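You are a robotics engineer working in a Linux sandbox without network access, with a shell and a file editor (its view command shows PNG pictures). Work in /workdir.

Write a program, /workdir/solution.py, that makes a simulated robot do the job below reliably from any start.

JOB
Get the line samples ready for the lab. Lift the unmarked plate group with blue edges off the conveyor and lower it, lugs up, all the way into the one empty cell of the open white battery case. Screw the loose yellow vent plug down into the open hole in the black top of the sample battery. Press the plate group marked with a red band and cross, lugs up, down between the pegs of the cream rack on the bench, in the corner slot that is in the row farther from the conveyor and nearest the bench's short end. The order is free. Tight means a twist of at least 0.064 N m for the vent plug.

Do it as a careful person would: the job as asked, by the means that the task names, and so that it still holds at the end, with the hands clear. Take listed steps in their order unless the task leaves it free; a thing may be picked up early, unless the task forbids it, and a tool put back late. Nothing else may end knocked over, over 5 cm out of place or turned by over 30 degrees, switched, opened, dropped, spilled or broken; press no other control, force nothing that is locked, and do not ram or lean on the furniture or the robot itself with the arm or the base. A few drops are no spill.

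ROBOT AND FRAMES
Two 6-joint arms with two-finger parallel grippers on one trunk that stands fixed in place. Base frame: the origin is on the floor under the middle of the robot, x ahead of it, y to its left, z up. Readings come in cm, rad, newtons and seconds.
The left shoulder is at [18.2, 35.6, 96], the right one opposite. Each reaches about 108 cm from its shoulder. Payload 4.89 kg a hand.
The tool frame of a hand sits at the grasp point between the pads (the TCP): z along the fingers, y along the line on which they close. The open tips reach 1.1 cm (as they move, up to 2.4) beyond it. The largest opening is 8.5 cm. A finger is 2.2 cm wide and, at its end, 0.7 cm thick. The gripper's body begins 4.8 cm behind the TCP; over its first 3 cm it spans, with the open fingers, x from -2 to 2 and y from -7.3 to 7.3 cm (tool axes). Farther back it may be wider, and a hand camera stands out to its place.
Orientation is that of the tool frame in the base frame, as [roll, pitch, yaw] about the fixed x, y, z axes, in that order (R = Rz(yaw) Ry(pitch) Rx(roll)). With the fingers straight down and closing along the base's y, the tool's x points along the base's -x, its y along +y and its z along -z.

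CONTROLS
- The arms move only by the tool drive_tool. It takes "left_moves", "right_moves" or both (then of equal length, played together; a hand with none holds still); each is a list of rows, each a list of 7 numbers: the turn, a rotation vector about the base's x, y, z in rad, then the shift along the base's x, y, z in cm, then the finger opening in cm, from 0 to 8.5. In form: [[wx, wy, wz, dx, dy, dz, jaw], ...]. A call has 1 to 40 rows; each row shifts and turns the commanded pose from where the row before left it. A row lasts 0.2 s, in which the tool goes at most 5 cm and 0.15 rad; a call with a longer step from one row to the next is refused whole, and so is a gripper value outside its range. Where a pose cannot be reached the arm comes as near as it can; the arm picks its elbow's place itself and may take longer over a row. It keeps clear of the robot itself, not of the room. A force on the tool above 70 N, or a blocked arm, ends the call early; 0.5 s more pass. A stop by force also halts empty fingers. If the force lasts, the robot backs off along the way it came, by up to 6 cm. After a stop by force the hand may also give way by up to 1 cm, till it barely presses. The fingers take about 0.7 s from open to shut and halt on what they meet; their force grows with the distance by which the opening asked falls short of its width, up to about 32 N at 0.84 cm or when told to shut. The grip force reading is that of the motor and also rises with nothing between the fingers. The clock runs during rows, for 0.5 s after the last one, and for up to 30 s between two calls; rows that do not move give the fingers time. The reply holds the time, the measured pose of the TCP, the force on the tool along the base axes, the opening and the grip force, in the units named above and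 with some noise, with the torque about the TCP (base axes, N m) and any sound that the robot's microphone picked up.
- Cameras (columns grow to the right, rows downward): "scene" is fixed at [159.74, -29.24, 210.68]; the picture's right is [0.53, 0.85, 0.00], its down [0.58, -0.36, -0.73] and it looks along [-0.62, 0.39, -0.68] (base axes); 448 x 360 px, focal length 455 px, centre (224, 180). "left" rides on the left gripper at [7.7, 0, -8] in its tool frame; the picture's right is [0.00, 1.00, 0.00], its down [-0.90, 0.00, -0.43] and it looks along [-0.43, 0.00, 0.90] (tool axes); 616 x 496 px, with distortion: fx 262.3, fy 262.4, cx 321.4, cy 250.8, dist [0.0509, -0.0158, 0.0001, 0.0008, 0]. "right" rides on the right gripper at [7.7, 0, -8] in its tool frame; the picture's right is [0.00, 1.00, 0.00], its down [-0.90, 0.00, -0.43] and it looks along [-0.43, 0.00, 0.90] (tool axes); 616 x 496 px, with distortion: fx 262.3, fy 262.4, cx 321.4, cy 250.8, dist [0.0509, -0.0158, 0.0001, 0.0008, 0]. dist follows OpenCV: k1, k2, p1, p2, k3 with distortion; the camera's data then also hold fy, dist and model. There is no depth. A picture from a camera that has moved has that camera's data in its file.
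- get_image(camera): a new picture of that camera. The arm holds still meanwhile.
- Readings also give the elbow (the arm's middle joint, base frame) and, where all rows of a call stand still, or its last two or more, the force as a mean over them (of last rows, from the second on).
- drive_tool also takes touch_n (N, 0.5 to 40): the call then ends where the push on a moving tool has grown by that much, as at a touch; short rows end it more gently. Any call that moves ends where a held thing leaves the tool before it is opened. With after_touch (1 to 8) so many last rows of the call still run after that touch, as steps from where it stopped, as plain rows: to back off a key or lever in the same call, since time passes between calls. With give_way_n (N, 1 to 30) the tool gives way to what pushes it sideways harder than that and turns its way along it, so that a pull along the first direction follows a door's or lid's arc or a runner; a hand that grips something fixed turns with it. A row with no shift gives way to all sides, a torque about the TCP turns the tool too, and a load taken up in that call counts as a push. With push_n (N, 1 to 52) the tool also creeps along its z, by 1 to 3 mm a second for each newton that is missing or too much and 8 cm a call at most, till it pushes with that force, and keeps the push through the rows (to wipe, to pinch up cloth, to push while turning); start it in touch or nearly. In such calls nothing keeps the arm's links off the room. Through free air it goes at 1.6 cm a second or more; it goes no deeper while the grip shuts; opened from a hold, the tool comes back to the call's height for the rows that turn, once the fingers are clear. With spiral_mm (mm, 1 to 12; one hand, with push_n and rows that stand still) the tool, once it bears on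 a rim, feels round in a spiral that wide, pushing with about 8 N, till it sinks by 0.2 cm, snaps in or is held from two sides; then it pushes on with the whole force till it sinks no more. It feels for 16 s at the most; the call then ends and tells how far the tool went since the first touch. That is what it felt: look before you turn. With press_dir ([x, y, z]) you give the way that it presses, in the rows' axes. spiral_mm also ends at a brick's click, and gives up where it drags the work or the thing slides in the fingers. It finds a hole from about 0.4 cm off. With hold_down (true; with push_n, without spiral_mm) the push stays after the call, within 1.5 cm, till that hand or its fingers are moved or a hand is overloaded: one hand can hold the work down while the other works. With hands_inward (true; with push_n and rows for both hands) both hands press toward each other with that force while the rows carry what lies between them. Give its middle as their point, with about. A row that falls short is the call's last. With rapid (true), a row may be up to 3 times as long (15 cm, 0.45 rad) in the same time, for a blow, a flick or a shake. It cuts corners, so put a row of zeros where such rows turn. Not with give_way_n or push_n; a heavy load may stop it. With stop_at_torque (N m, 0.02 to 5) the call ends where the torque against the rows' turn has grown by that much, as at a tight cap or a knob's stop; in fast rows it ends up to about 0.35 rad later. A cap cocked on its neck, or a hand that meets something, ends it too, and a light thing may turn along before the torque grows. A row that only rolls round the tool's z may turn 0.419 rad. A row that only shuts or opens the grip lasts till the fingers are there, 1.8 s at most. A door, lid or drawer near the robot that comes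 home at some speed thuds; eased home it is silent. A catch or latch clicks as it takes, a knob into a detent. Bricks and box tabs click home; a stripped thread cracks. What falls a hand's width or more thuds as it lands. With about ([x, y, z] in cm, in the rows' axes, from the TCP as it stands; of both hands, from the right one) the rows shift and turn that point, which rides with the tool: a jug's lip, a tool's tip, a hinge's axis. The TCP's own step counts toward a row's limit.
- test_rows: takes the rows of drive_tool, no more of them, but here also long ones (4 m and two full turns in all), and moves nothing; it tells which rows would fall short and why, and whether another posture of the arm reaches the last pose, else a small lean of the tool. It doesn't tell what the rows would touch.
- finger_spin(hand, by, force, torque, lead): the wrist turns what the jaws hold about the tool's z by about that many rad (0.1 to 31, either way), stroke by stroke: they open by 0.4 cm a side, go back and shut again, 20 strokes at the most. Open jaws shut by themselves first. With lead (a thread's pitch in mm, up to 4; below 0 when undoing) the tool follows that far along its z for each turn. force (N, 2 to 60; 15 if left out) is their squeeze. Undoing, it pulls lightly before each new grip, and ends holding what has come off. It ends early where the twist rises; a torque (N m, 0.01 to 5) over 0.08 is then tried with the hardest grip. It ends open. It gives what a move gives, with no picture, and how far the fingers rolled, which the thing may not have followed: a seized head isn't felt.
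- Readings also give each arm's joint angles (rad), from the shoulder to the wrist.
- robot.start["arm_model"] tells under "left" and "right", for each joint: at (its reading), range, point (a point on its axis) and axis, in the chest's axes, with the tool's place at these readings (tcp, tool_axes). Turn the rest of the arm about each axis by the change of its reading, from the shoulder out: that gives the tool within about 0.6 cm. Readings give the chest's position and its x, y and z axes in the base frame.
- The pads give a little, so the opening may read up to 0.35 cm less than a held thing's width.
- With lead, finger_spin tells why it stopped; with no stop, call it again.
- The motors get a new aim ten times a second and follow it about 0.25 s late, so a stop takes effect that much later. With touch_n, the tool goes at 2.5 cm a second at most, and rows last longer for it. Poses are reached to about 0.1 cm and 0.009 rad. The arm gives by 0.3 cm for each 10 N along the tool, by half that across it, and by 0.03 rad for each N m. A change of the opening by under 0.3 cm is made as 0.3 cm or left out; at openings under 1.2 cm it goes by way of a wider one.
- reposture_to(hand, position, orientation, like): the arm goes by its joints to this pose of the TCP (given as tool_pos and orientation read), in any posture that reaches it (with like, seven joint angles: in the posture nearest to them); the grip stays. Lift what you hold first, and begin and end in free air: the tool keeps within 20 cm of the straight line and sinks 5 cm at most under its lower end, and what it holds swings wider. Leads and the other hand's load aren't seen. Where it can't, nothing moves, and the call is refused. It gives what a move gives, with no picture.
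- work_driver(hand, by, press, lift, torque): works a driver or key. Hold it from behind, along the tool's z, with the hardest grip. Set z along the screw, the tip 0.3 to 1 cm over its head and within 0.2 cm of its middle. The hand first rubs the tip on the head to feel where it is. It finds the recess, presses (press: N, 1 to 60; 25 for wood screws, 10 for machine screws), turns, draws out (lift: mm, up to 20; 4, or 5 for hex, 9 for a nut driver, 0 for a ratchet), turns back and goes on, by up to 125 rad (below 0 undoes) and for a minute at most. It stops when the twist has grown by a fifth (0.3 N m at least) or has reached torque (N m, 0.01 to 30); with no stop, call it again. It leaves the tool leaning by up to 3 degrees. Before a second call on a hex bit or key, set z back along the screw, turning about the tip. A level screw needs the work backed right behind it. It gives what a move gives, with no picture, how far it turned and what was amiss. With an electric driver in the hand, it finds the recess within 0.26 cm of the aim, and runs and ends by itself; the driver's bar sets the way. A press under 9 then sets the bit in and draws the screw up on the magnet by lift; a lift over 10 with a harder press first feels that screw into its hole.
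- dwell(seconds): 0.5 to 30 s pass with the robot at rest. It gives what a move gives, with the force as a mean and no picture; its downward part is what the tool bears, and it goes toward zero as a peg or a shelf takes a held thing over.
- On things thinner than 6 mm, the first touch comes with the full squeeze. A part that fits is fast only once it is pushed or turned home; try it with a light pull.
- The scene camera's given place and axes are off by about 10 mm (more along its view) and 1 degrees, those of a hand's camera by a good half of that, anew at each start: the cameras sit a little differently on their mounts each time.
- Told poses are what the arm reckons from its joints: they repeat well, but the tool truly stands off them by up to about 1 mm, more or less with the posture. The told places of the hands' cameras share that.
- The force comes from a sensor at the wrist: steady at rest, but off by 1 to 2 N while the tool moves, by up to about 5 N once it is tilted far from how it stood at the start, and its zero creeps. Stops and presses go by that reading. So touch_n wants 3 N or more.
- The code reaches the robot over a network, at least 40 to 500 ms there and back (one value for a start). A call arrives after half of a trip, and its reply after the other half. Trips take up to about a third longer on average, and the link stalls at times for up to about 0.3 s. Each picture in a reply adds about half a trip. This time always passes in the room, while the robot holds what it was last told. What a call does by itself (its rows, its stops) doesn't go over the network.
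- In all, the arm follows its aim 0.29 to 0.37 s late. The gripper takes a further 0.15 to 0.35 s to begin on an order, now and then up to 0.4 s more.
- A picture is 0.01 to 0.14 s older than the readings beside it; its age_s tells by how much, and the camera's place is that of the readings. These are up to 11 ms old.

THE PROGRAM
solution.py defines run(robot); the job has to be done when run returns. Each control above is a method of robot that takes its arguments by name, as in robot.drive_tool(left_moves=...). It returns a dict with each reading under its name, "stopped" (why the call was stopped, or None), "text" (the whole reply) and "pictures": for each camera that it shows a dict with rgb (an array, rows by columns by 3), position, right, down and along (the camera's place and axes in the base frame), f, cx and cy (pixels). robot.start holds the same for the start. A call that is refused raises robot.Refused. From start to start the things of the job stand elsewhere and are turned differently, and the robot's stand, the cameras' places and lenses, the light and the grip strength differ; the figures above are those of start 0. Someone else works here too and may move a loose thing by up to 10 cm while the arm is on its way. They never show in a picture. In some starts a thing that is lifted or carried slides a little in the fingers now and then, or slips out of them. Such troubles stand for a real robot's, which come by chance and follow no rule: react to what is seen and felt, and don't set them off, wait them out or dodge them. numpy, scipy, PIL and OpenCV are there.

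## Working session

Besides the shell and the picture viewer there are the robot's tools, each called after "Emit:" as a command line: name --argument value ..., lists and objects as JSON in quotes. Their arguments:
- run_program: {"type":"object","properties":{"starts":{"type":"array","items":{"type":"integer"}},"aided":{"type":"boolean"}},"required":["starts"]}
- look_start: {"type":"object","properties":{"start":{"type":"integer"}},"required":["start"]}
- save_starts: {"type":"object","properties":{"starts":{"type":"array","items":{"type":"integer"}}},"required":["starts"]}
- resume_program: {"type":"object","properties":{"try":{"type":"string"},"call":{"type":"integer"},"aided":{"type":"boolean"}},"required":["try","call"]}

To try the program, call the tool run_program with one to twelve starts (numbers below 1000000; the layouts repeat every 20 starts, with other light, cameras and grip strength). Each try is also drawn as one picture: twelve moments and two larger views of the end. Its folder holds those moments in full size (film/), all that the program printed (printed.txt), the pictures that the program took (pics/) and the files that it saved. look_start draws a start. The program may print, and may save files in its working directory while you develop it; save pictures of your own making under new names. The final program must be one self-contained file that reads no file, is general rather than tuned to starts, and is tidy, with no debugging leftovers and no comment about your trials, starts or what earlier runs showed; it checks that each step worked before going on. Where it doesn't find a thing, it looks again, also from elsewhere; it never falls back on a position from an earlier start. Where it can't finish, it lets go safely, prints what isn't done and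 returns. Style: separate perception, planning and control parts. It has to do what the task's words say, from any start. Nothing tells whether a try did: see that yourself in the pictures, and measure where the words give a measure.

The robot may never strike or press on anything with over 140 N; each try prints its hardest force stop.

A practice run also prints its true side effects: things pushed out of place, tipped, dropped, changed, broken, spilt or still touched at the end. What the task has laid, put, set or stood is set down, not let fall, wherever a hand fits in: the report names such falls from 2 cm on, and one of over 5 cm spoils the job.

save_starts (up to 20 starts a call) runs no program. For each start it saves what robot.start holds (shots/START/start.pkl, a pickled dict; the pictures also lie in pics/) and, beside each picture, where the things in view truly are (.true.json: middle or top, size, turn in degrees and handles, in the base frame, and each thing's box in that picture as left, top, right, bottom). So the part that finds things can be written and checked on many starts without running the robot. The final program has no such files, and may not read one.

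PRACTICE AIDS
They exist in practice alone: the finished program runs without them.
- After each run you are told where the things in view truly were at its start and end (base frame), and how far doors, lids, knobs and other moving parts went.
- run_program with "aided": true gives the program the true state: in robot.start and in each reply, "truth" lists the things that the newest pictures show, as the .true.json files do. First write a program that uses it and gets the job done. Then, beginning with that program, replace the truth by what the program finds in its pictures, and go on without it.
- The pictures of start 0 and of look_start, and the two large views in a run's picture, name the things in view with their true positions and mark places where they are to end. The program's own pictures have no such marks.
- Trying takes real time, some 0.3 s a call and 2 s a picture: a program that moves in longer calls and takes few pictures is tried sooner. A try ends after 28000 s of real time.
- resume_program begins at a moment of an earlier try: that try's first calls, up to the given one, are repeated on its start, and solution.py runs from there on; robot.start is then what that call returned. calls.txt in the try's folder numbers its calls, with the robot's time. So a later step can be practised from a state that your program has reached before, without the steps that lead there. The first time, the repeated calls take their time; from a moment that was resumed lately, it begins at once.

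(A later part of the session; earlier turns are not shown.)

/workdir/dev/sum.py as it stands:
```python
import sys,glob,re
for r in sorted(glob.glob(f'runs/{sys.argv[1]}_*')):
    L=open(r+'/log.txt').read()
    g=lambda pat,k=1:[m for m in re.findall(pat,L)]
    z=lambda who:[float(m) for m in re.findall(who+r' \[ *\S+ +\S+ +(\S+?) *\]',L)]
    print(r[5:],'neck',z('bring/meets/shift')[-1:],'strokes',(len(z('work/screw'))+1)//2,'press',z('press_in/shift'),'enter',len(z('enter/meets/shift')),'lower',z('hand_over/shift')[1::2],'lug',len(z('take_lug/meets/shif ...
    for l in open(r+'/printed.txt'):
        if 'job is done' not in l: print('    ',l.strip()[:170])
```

Emit:
run_program --starts '[172,173,174,175,176,177,178,179,180,181,182,183]'

```text
start 172: the program ran to its end; ended at 632 s after 247 calls; force stops 0; side effects: none; picture: runs/046_start172/film.png
truly, at the start (base frame, cm): plate group middle [111.0, 50.6, 99.5], turned 45.0 degrees; dry sample battery middle [81.5, -40.0, 99.6], turned 45.0 degrees; red-crossed plate group middle [46.2, -6.1, 97.5], turned 45.0 degrees; fourth rack slot top [86.3, -5.0, 90.8], turned 45.0 degrees; vent plug middle [71.8, -33.6, 108.2], turned 45.0 degrees; vent plug middle [75.0, -36.8, 108.2], turned 45.0 degrees; vent plug middle [78.3, -40.0, 108.2], turned 45.0 degrees; white plate group middle [64.4, 2.2, 97.9], turned 135.0 degrees
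truly, at the end (base frame, cm): plate group middle [73.8, 11.7, 97.9], turned -45.0 degrees; dry sample battery middle [81.4, -40.0, 99.6], turned 45.0 degrees; red-crossed plate group middle [90.5, -10.5, 96.9], turned 25.0 degrees; fourth rack slot top [86.3, -5.0, 90.8], turned 45.0 degrees; vent plug middle [71.8, -33.6, 108.2], turned 45.0 degrees; vent plug middle [75.0, -36.8, 108.2], turned 45.0 degrees
truly, parts that move: tamper foot slides from 0 (shut) to 28 (open) mm: -0 at the start, -0 to -0 on the way, -0 at the end; slat belt slides from 0 (shut) to 520 (open) mm: -0 at the start, -0 to -0 on the way, 0 at the end; top bench drawer slides from 0 (shut) to 380 (open) mm: 0 at the start, 0 to 0 on the way, 0 at the end
The vent plug is down to within 0.09 cm and has taken a twist of 0.44 N m.
Trying to press the red-marked plate group into the rack: the right hand stopped in row 4 (right hand): the held thing left the tool; the commanded pose is now the measured one.
Trying to press the red-marked plate group into the rack: no grip reaches the red-marked plate group as it stands or lies.
Trying to press the red-marked plate group into the rack: no grip reaches the red-marked plate group as it stands or lies.
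Trying to press the red-marked plate group into the rack: no grip reaches the red-marked plate group as it stands or lies.
Not done: press the red-marked plate group into the rack.

start 173: the program ran to its end; ended at 342 s after 153 calls; force stops 0; side effects: none; picture: runs/046_start173/film.png
truly, at the start (base frame, cm): plate group middle [104.0, 57.7, 99.5], turned 45.0 degrees; dry sample battery middle [77.1, -30.9, 99.6], turned -21.0 degrees; red-crossed plate group middle [40.1, 1.9, 97.5], turned 45.0 degrees; fourth rack slot top [79.2, 2.1, 90.8], turned 45.0 degrees; white plate group middle [58.3, 10.2, 97.9], turned 135.0 degrees; vent plug middle [59.4, -1.4, 90.8], turned 45.0 degrees
truly, at the end (base frame, cm): plate group middle [67.8, 19.9, 97.9], turned -45.0 degrees; dry sample battery middle [77.1, -30.9, 99.6], turned -21.0 degrees; red-crossed plate group middle [79.1, 2.0, 98.3], turned 45.0 degrees; fourth rack slot top [79.2, 2.1, 90.8], turned 45.0 degrees; vent plug middle [71.1, -40.8, 108.2], turned -14.0 degrees; vent plug middle [72.7, -36.5, 108.2], turned -21.0 degrees; vent plug middle [74.3, -32.3, 108.2], turned -21.0 degrees
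truly, parts that move: tamper foot slides from 0 (shut) to 28 (open) mm: -0 at the start, -0 to -0 on the way, -0 at the end; slat belt slides from 0 (shut) to 520 (open) mm: -0 at the start, -0 to -0 on the way, 0 at the end; top bench drawer slides from 0 (shut) to 380 (open) mm: 0 at the start, 0 to 0 on the way, 0 at the end
The vent plug is down to within 0.08 cm and has taken a twist of 0.18 N m.
The job is done.

start 174: the program ran to its end; ended at 322 s after 150 calls; force stops 0; side effects: none; picture: runs/046_start174/film.png
truly, at the start (base frame, cm): plate group middle [107.5, 54.1, 99.5], turned 45.0 degrees; dry sample battery middle [75.9, -35.6, 99.6], turned -142.0 degrees; red-crossed plate group middle [43.6, -1.6, 97.5], turned 45.0 degrees; fourth rack slot top [82.7, -1.4, 90.8], turned 45.0 degrees; white plate group middle [61.8, 6.6, 97.9], turned 135.0 degrees; vent plug middle [73.3, -28.9, 108.2], turned -142.0 degrees; vent plug middle [62.9, -5.0, 90.8], turned 45.0 degrees
truly, at the end (base frame, cm): plate group middle [71.4, 16.4, 97.9], turned -45.0 degrees; dry sample battery middle [75.9, -35.6, 99.6], turned -142.0 degrees; red-crossed plate group middle [82.7, -1.6, 98.3], turned 45.0 degrees; fourth rack slot top [82.7, -1.4, 90.8], turned 45.0 degrees; vent plug middle [70.5, -25.3, 108.2], turned 61.0 degrees; vent plug middle [73.3, -28.9, 108.2], turned -142.0 degrees; vent plug middle [76.2, -32.4, 108.2], turned -142.0 degrees
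truly, parts that move: tamper foot slides from 0 (shut) to 28 (open) mm: -0 at the start, -0 to -0 on the way, -0 at the end; slat belt slides from 0 (shut) to 520 (open) mm: -0 at the start, -0 to -0 on the way, -0 at the end; top bench drawer slides from 0 (shut) to 380 (open) mm: 0 at the start, 0 to 0 on the way, 0 at the end
The vent plug is down to within 0.01 cm and has taken a twist of 0.43 N m.
The job is done.

start 175: the program ran to its end; ended at 584 s after 227 calls; force stops 0; side effects: none; picture: runs/046_start175/film.png
truly, at the start (base frame, cm): plate group middle [107.5, 54.1, 99.5], turned 45.0 degrees; dry sample battery middle [71.1, -24.3, 99.6], turned 156.0 degrees; red-crossed plate group middle [42.2, -3.0, 97.5], turned 45.0 degrees; fourth rack slot top [82.7, -1.4, 90.8], turned 45.0 degrees; vent plug middle [70.3, -31.5, 108.2], turned 156.0 degrees; vent plug middle [72.2, -27.3, 108.2], turned 156.0 degrees; vent plug middle [68.5, -35.6, 108.2], turned 156.0 degrees; vent plug middle [74.1, -23.2, 108.2], turned 156.0 degrees; vent plug middle [75.9, -19.0, 108.2], turned 156.0 degrees; white plate group middle [60.4, 5.2, 97.9], turned 135.0 degrees; vent plug middle [62.9, -5.0, 90.8], turned 45.0 degrees; white plate group middle [63.6, 8.4, 97.9], turned 135.0 degrees
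truly, at the end (base frame, cm): plate group middle [69.8, 14.9, 97.9], turned -45.0 degrees; dry sample battery middle [71.1, -24.3, 99.6], turned 156.0 degrees; red-crossed plate group middle [74.8, 3.4, 97.5], turned 43.0 degrees; fourth rack slot top [82.7, -1.4, 90.8], turned 45.0 degrees; vent plug middle [68.5, -35.6, 108.2], turned 156.0 degrees; vent plug middle [70.3, -31.5, 108.2], turned 156.0 degrees; vent plug middle [72.2, -27.3, 108.2], turned 156.0 degrees
truly, parts that move: tamper foot slides from 0 (shut) to 28 (open) mm: -0 at the start, -0 to -0 on the way, -0 at the end; slat belt slides from 0 (shut) to 520 (open) mm: -0 at the start, -0 to -0 on the way, -0 at the end; middle bench drawer slides from 0 (shut) to 380 (open) mm: 0 at the start, 0 to 0 on the way, 0 at the end; top bench drawer slides from 0 (shut) to 380 (open) mm: 0 at the start, 0 to 0 on the way, 0 at the end
Trying to screw the vent plug into the sample battery: the right hand stopped in row 4 (right hand): the held thing left the tool; the commanded pose is now the measured one.
The vent plug is down to within 0.01 cm and has taken a twist of 0.54 N m.
Trying to press the red-marked plate group into the rack: the right hand stopped in row 7 (right hand): the held thing left the tool; the commanded pose is now the measured one.
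Trying to press the red-marked plate group into the rack: no grip reaches the red-marked plate group as it stands or lies.
Trying to press the red-marked plate group into the rack: no grip reaches the red-marked plate group as it stands or lies.
Trying to press the red-marked plate group into the rack: no grip reaches the red-marked plate group as it stands or lies.
Not done: press the red-marked plate group into the rack.

start 176: the program ran to its end; ended at 365 s after 149 calls; force stops 0; side effects: none; picture: runs/046_start176/film.png
truly, at the start (base frame, cm): plate group middle [107.5, 54.1, 99.5], turned 45.0 degrees; dry sample battery middle [87.4, -33.3, 99.6], turned 39.0 degrees; red-crossed plate group middle [48.5, 3.2, 97.5], turned 45.0 degrees; fourth rack slot top [82.7, -1.4, 90.8], turned 45.0 degrees
truly, at the end (base frame, cm): plate group middle [76.2, 21.2, 97.9], turned -45.0 degrees; dry sample battery middle [87.4, -33.3, 99.6], turned 39.0 degrees; red-crossed plate group middle [82.6, -1.5, 98.3], turned 45.0 degrees; fourth rack slot top [82.7, -1.4, 90.8], turned 45.0 degrees
truly, parts that move: tamper foot slides from 0 (shut) to 28 (open) mm: -0 at the start, -0 to -0 on the way, -0 at the end; slat belt slides from 0 (shut) to 520 (open) mm: -0 at the start, -0 to -0 on the way, 0 at the end
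The vent plug is down to within 0.01 cm and has taken a twist of 0.52 N m.
The job is done.

start 177: the program ran to its end; ended at 350 s after 148 calls; force stops 0; side effects: none; picture: runs/046_start177/film.png
truly, at the start (base frame, cm): plate group middle [104.0, 57.7, 99.5], turned 45.0 degrees; dry sample battery middle [66.6, -22.1, 99.6], turned -134.0 degrees; red-crossed plate group middle [44.5, 2.2, 97.5], turned 45.0 degrees; fourth rack slot top [79.2, 2.1, 90.8], turned 45.0 degrees; vent plug middle [63.2, -15.8, 108.2], turned -134.0 degrees; vent plug middle [66.5, -18.9, 108.2], turned -134.0 degrees; vent plug middle [69.8, -22.1, 108.2], turned -134.0 degrees; vent plug middle [73.1, -25.2, 108.2], turned -134.0 degrees
truly, at the end (base frame, cm): plate group middle [72.1, 20.0, 97.9], turned -45.0 degrees; dry sample battery middle [66.6, -22.1, 99.6], turned -134.0 degrees; red-crossed plate group middle [79.0, 2.0, 98.3], turned 45.0 degrees; fourth rack slot top [79.2, 2.1, 90.8], turned 45.0 degrees; vent plug middle [63.2, -15.8, 108.2], turned -134.0 degrees; vent plug middle [59.9, -12.6, 108.2], turned 154.0 degrees; vent plug middle [66.5, -18.9, 108.2], turned -134.0 degrees; vent plug middle [69.8, -22.1, 108.2], turned -134.0 degrees; vent plug middle [73.1, -25.2, 108.2], turned -134.0 degrees
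truly, parts that move: tamper foot slides from 0 (shut) to 28 (open) mm: -0 at the start, -0 to -0 on the way, -0 at the end; slat belt slides from 0 (shut) to 520 (open) mm: -0 at the start, -0 to -0 on the way, -0 at the end; top bench drawer slides from 0 (shut) to 380 (open) mm: 0 at the start, 0 to 0 on the way, 0 at the end
The vent plug is down to within 0.05 cm and has taken a twist of 0.56 N m.
The job is done.

start 178: the program ran to its end; ended at 348 s after 159 calls; force stops 0; side effects: none; picture: runs/046_start178/film.png
truly, at the start (base frame, cm): plate group middle [111.0, 50.6, 99.5], turned 45.0 degrees; dry sample battery middle [79.5, -39.8, 99.6], turned -135.0 degrees; red-crossed plate group middle [51.9, -0.4, 97.5], turned 45.0 degrees; fourth rack slot top [86.3, -5.0, 90.8], turned 45.0 degrees; vent plug middle [76.3, -33.4, 108.2], turned -135.0 degrees; vent plug middle [66.5, -8.5, 90.8], turned 45.0 degrees; vent plug middle [79.5, -36.7, 108.2], turned -135.0 degrees
truly, at the end (base frame, cm): plate group middle [79.7, 17.5, 97.9], turned -45.0 degrees; dry sample battery middle [79.5, -39.8, 99.6], turned -135.0 degrees; red-crossed plate group middle [86.1, -5.0, 98.3], turned 45.0 degrees; fourth rack slot top [86.3, -5.0, 90.8], turned 45.0 degrees; vent plug middle [73.0, -30.2, 108.2], turned 90.0 degrees; vent plug middle [76.3, -33.4, 108.2], turned -135.0 degrees
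truly, parts that move: tamper foot slides from 0 (shut) to 28 (open) mm: -0 at the start, -0 to -0 on the way, -0 at the end; slat belt slides from 0 (shut) to 520 (open) mm: -0 at the start, -0 to -0 on the way, -0 at the end; top bench drawer slides from 0 (shut) to 380 (open) mm: 0 at the start, 0 to 0 on the way, 0 at the end
The vent plug is down to within 0.04 cm and has taken a twist of 0.44 N m.
The job is done.

start 179: the program ran to its end; ended at 723 s after 355 calls; force stops 1, the hardest at 70 N; side effects: vent plug tipped; vent plug on the floor; picture: runs/046_start179/film.png
truly, at the start (base frame, cm): plate group middle [104.0, 57.7, 99.5], turned 45.0 degrees; dry sample battery middle [83.9, -27.8, 99.6], turned 42.0 degrees; red-crossed plate group middle [39.9, 6.8, 97.5], turned 45.0 degrees; fourth rack slot top [79.2, 2.1, 90.8], turned 45.0 degrees; vent plug middle [74.7, -20.8, 108.2], turned 42.0 degrees; vent plug middle [77.7, -24.2, 108.2], turned 42.0 degrees; vent plug middle [59.4, -1.4, 90.8], turned 45.0 degrees; white plate group middle [58.1, 15.0, 97.9], turned 135.0 degrees; vent plug middle [80.8, -27.6, 108.2], turned 42.0 degrees; white plate group middle [61.3, 18.2, 97.9], turned 135.0 degrees; vent plug middle [83.8, -31.0, 108.2], turned 42.0 degrees
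truly, at the end (base frame, cm): plate group middle [67.5, 24.7, 97.9], turned -45.0 degrees; dry sample battery middle [83.9, -27.8, 99.6], turned 42.0 degrees; red-crossed plate group middle [79.0, 1.9, 98.3], turned 45.0 degrees; fourth rack slot top [79.2, 2.1, 90.8], turned 45.0 degrees
truly, parts that move: tamper foot slides from 0 (shut) to 28 (open) mm: -0 at the start, -0 to -0 on the way, -0 at the end; slat belt slides from 0 (shut) to 520 (open) mm: -0 at the start, -0 to -0 on the way, -0 at the end; top bench drawer slides from 0 (shut) to 380 (open) mm: -0 at the start, -0 to -0 on the way, -0 at the end
Trying to screw the vent plug into the sample battery: the right hand stopped in row 8 (right hand): the held thing left the tool; the commanded pose is now the measured one.
Trying to screw the vent plug into the sample battery: the loose vent plug was not found.
Trying to screw the vent plug into the sample battery: the right hand stopped in row 4 (right hand): the force on the tool passed its limit at 70 N (the readings are from after the stop); the commanded pose is now the measured one.
Trying to screw the vent plug into the sample battery: the loose vent plug was not found.
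Trying to screw the vent plug into the sample battery: the loose vent plug was not found.
Not done: screw the vent plug into the sample battery.

start 180: the program ran to its end; ended at 360 s after 151 calls; force stops 0; side effects: none; picture: runs/046_start180/film.png
truly, at the start (base frame, cm): plate group middle [107.5, 61.2, 99.5], turned 45.0 degrees; dry sample battery middle [80.9, -18.7, 99.6], turned 54.0 degrees; red-crossed plate group middle [42.5, 4.3, 97.5], turned 45.0 degrees; fourth rack slot top [82.7, 5.6, 90.8], turned 45.0 degrees; vent plug middle [70.4, -13.8, 108.2], turned 54.0 degrees; vent plug middle [74.1, -16.5, 108.2], turned 54.0 degrees; white plate group middle [60.7, 12.6, 97.9], turned 135.0 degrees; vent plug middle [62.9, 2.1, 90.8], turned 45.0 degrees
truly, at the end (base frame, cm): plate group middle [70.2, 22.2, 97.9], turned -45.0 degrees; dry sample battery middle [80.9, -18.7, 99.6], turned 54.0 degrees; red-crossed plate group middle [82.5, 5.6, 98.3], turned 44.0 degrees; fourth rack slot top [82.7, 5.6, 90.8], turned 45.0 degrees
truly, parts that move: top bench drawer slides from 0 (shut) to 380 (open) mm: 0 at the start, 0 to 0 on the way, 0 at the end; slat belt slides from 0 (shut) to 520 (open) mm: -0 at the start, -0 to -0 on the way, -0 at the end; tamper foot slides from 0 (shut) to 28 (open) mm: -0 at the start, -0 to -0 on the way, -0 at the end
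The vent plug is down to within 0.04 cm and has taken a twist of 0.52 N m.
The job is done.

start 181: the program ran to its end; ended at 361 s after 149 calls; force stops 0; side effects: none; picture: runs/046_start181/film.png
truly, at the start (base frame, cm): plate group middle [107.5, 54.1, 99.5], turned 45.0 degrees; dry sample battery middle [70.9, -23.1, 99.6], turned 89.0 degrees; red-crossed plate group middle [43.6, -1.7, 97.5], turned 45.0 degrees; fourth rack slot top [82.7, -1.4, 90.8], turned 45.0 degrees; vent plug middle [59.5, -25.1, 108.2], turned 89.0 degrees; vent plug middle [64.1, -25.2, 108.2], turned 89.0 degrees; vent plug middle [68.6, -25.3, 108.2], turned 89.0 degrees; vent plug middle [73.2, -25.4, 108.2], turned 89.0 degrees; vent plug middle [77.7, -25.5, 108.2], turned 89.0 degrees; vent plug middle [62.9, -5.0, 90.8], turned 45.0 degrees; white plate group middle [61.7, 6.6, 97.9], turned 135.0 degrees
truly, at the end (base frame, cm): plate group middle [71.3, 16.3, 97.9], turned -45.0 degrees; dry sample battery middle [70.9, -23.2, 99.6], turned 89.0 degrees; red-crossed plate group middle [82.7, -1.5, 98.3], turned 45.0 degrees; fourth rack slot top [82.7, -1.4, 90.8], turned 45.0 degrees; vent plug middle [59.5, -25.1, 108.2], turned 89.0 degrees; vent plug middle [64.0, -25.2, 108.2], turned 89.0 degrees; vent plug middle [68.6, -25.3, 108.2], turned 89.0 degrees; vent plug middle [73.1, -25.4, 108.2], turned 89.0 degrees
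truly, parts that move: tamper foot slides from 0 (shut) to 28 (open) mm: -0 at the start, -0 to -0 on the way, -0 at the end; slat belt slides from 0 (shut) to 520 (open) mm: -0 at the start, -0 to -0 on the way, -0 at the end; top bench drawer slides from 0 (shut) to 380 (open) mm: 0 at the start, 0 to 0 on the way, 0 at the end
The vent plug is down to within 0.05 cm and has taken a twist of 0.40 N m.
The job is done.

start 182: the program ran to its end; ended at 357 s after 154 calls; force stops 0; side effects: none; picture: runs/046_start182/film.png
truly, at the start (base frame, cm): plate group middle [107.5, 54.1, 99.5], turned 45.0 degrees; dry sample battery middle [93.0, -37.3, 99.6], turned -142.0 degrees; red-crossed plate group middle [48.4, -1.8, 97.5], turned 45.0 degrees; fourth rack slot top [82.7, -1.4, 90.8], turned 45.0 degrees; vent plug middle [62.9, -5.0, 90.8], turned 45.0 degrees; white plate group middle [66.6, 6.5, 97.9], turned 135.0 degrees
truly, at the end (base frame, cm): plate group middle [76.3, 16.3, 97.9], turned -45.0 degrees; dry sample battery middle [93.0, -37.3, 99.6], turned -142.0 degrees; red-crossed plate group middle [82.6, -1.5, 98.3], turned 46.0 degrees; fourth rack slot top [82.7, -1.4, 90.8], turned 45.0 degrees
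truly, parts that move: tamper foot slides from 0 (shut) to 28 (open) mm: -0 at the start, -0 to -0 on the way, -0 at the end; slat belt slides from 0 (shut) to 520 (open) mm: -0 at the start, -0 to -0 on the way, -0 at the end; top bench drawer slides from 0 (shut) to 380 (open) mm: 0 at the start, 0 to 0 on the way, 0 at the end
The vent plug is down to within 0.05 cm and has taken a twist of 0.22 N m.
The job is done.

start 183: the program ran to its end; ended at 394 s after 154 calls; force stops 0; side effects: none; picture: runs/046_start183/film.png
truly, at the start (base frame, cm): plate group middle [100.4, 61.2, 99.5], turned 45.0 degrees; dry sample battery middle [70.5, -19.2, 99.6], turned -105.0 degrees; red-crossed plate group middle [36.5, 5.4, 97.5], turned 45.0 degrees; fourth rack slot top [75.7, 5.7, 90.8], turned 45.0 degrees; vent plug middle [64.5, -15.2, 108.2], turned -105.0 degrees; vent plug middle [68.9, -16.4, 108.2], turned -105.0 degrees; white plate group middle [54.7, 13.6, 97.9], turned 135.0 degrees; vent plug middle [55.9, 2.1, 90.8], turned 45.0 degrees; vent plug middle [73.3, -17.6, 108.2], turned -105.0 degrees; white plate group middle [57.9, 16.8, 97.9], turned 135.0 degrees; vent plug middle [77.7, -18.8, 108.2], turned -105.0 degrees
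truly, at the end (base frame, cm): plate group middle [64.2, 23.3, 97.9], turned -45.0 degrees; dry sample battery middle [70.5, -19.1, 99.6], turned -105.0 degrees; red-crossed plate group middle [75.7, 5.7, 98.3], turned 45.0 degrees; fourth rack slot top [75.7, 5.7, 90.8], turned 45.0 degrees; vent plug middle [60.1, -14.0, 108.2], turned 12.0 degrees; vent plug middle [64.5, -15.2, 108.2], turned -105.0 degrees; vent plug middle [68.9, -16.4, 108.2], turned -105.0 degrees
truly, parts that move: top bench drawer slides from 0 (shut) to 380 (open) mm: 0 at the start, 0 to 0 on the way, 0 at the end; slat belt slides from 0 (shut) to 520 (open) mm: -0 at the start, -0 to -0 on the way, 0 at the end; tamper foot slides from 0 (shut) to 28 (open) mm: -0 at the start, -0 to -0 on the way, -0 at the end
The vent plug is down to within 0.08 cm and has taken a twist of 0.17 N m.
The job is done.
```

```bash
cd /workdir; ls; ls dev; python dev/sum.py 046; cat dev/lg.sh; wc -l dev/s[1-5]*.py
```

```text
dev
dev_v4
dev_v5
dev_v6
dev_v7
dev_v8
dev_v9
pics
runs
shots
solution.py
start0
summ.py
v
b.sh
base.py
cal.py
col.py
data.py
dbg.py
e1.py
e10.py
e11.py
e12.py
e2.py
e3.py
e4.py
e5.py
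e6.py
e7.py
e8.py
e9.py
ed.py
final_a.py
final_b.py
ik.py
kin.py
lg.sh
lint.py
mont.py
ortho.py
s1_geom.py
s2a_cam.py
s2b_fit.py
s2c_things.py
s2d_fallen.py
s3_plan.py
s3b_grips.py
s4_ctrl.py
s5a_place.py
s5b_job.py
sh.py
sum.py
t1.py
t10.py
t11.py
t12.py
t13.py
t14.py
t15.py
t16.py
t17.py
t18.py
t19.py
t2.py
t20.py
t21.py
t22.py
t23.py
t24.py
t25.py
t26.py
t26b.py
t27.py
t28.py
t3.py
t30.py
t31.py
t32.py
t33.py
t34.py
t35.py
t36.py
t37.py
t38.py
t39.py
t4.py
t40.py
t41.py
t42.py
t43.py
t44.py
t45.py
t46.py
t47.py
t48.py
t49.py
t5.py
t50.py
t6.py
t7.py
t8.py
t9.py
tr.py
x1.py
x2.py
x3.py
x4.py
x5.py
x6.py
046_start172 neck [110.57] strokes 5 press [] enter 1 lower [107.14] lug 1
     The vent plug is down to within 0.09 cm and has taken a twist of 0.44 N m.
     Trying to press the red-marked plate group into the rack: the right hand stopped in row 4 (right hand): the held thing left the tool; the commanded pose is now the measur
     Trying to press the red-marked plate group into the rack: no grip reaches the red-marked plate group as it stands or lies.
     Trying to press the red-marked plate group into the rack: no grip reaches the red-marked plate group as it stands or lies.
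     Trying to press the red-marked plate group into the rack: no grip reaches the red-marked plate group as it stands or lies.
     Not done: press the red-marked plate group into the rack.
046_start173 neck [110.37] strokes 6 press [101.91] enter 1 lower [107.25] lug 1
     The vent plug is down to within 0.08 cm and has taken a twist of 0.18 N m.
046_start174 neck [110.36] strokes 5 press [101.73] enter 1 lower [107.06] lug 1
     The vent plug is down to within 0.01 cm and has taken a twist of 0.43 N m.
046_start175 neck [110.38] strokes 5 press [] enter 1 lower [106.99] lug 1
     Trying to screw the vent plug into the sample battery: the right hand stopped in row 4 (right hand): the held thing left the tool; the commanded pose is now the measured 
     The vent plug is down to within 0.01 cm and has taken a twist of 0.54 N m.
     Trying to press the red-marked plate group into the rack: the right hand stopped in row 7 (right hand): the held thing left the tool; the commanded pose is now the measur
     Trying to press the red-marked plate group into the rack: no grip reaches the red-marked plate group as it stands or lies.
     Trying to press the red-marked plate group into the rack: no grip reaches the red-marked plate group as it stands or lies.
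     Trying to press the red-marked plate group into the rack: no grip reaches the red-marked plate group as it stands or lies.
     Not done: press the red-marked plate group into the rack.
046_start176 neck [110.57] strokes 5 press [101.9] enter 1 lower [107.07] lug 1
     The vent plug is down to within 0.01 cm and has taken a twist of 0.52 N m.
046_start177 neck [110.41] strokes 5 press [101.82] enter 1 lower [107.09] lug 1
     The vent plug is down to within 0.05 cm and has taken a twist of 0.56 N m.
046_start178 neck [110.41] strokes 5 press [103.67] enter 1 lower [107.03] lug 1
     The vent plug is down to within 0.04 cm and has taken a twist of 0.44 N m.
046_start179 neck [] strokes 0 press [101.98] enter 9 lower [106.91] lug 1
     Trying to screw the vent plug into the sample battery: the right hand stopped in row 8 (right hand): the held thing left the tool; the commanded pose is now the measured 
     Trying to screw the vent plug into the sample battery: the loose vent plug was not found.
     Trying to screw the vent plug into the sample battery: the right hand stopped in row 4 (right hand): the force on the tool passed its limit at 70 N (the readings are from
     Trying to screw the vent plug into the sample battery: the loose vent plug was not found.
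     Trying to screw the vent plug into the sample battery: the loose vent plug was not found.
     Not done: screw the vent plug into the sample battery.
046_start180 neck [110.48] strokes 5 press [105.28] enter 1 lower [107.11] lug 1
     The vent plug is down to within 0.04 cm and has taken a twist of 0.52 N m.
046_start181 neck [110.42] strokes 5 press [101.78] enter 1 lower [107.13] lug 1
     The vent plug is down to within 0.05 cm and has taken a twist of 0.40 N m.
046_start182 neck [110.46] strokes 5 press [101.73] enter 3 lower [107.05] lug 1
     The vent plug is down to within 0.05 cm and has taken a twist of 0.22 N m.
046_start183 neck [110.54] strokes 6 press [101.83] enter 1 lower [107.2] lug 1
     The vent plug is down to within 0.08 cm and has taken a twist of 0.17 N m.
#!/bin/bash
# usage: lg.sh RUN [extra grep -v pattern]
grep -v "survey/\|look/go\|go/reach\|find/fit\|genexpr>/fit \|find_fallen${2:+\\|$2}" /workdir/runs/$1/log.txt | sed 's/  */ /g; s/\[ /[/g; s/ \]/]/g' | cut -c1-${W:-190}
   171 dev/s1_geom.py
   149 dev/s2a_cam.py
   194 dev/s2b_fit.py
   219 dev/s2c_things.py
   112 dev/s2d_fallen.py
   190 dev/s3_plan.py
   319 dev/s3b_grips.py
    90 dev/s4_ctrl.py
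   154 dev/s5a_place.py
   520 dev/s5b_job.py
  2118 total
```

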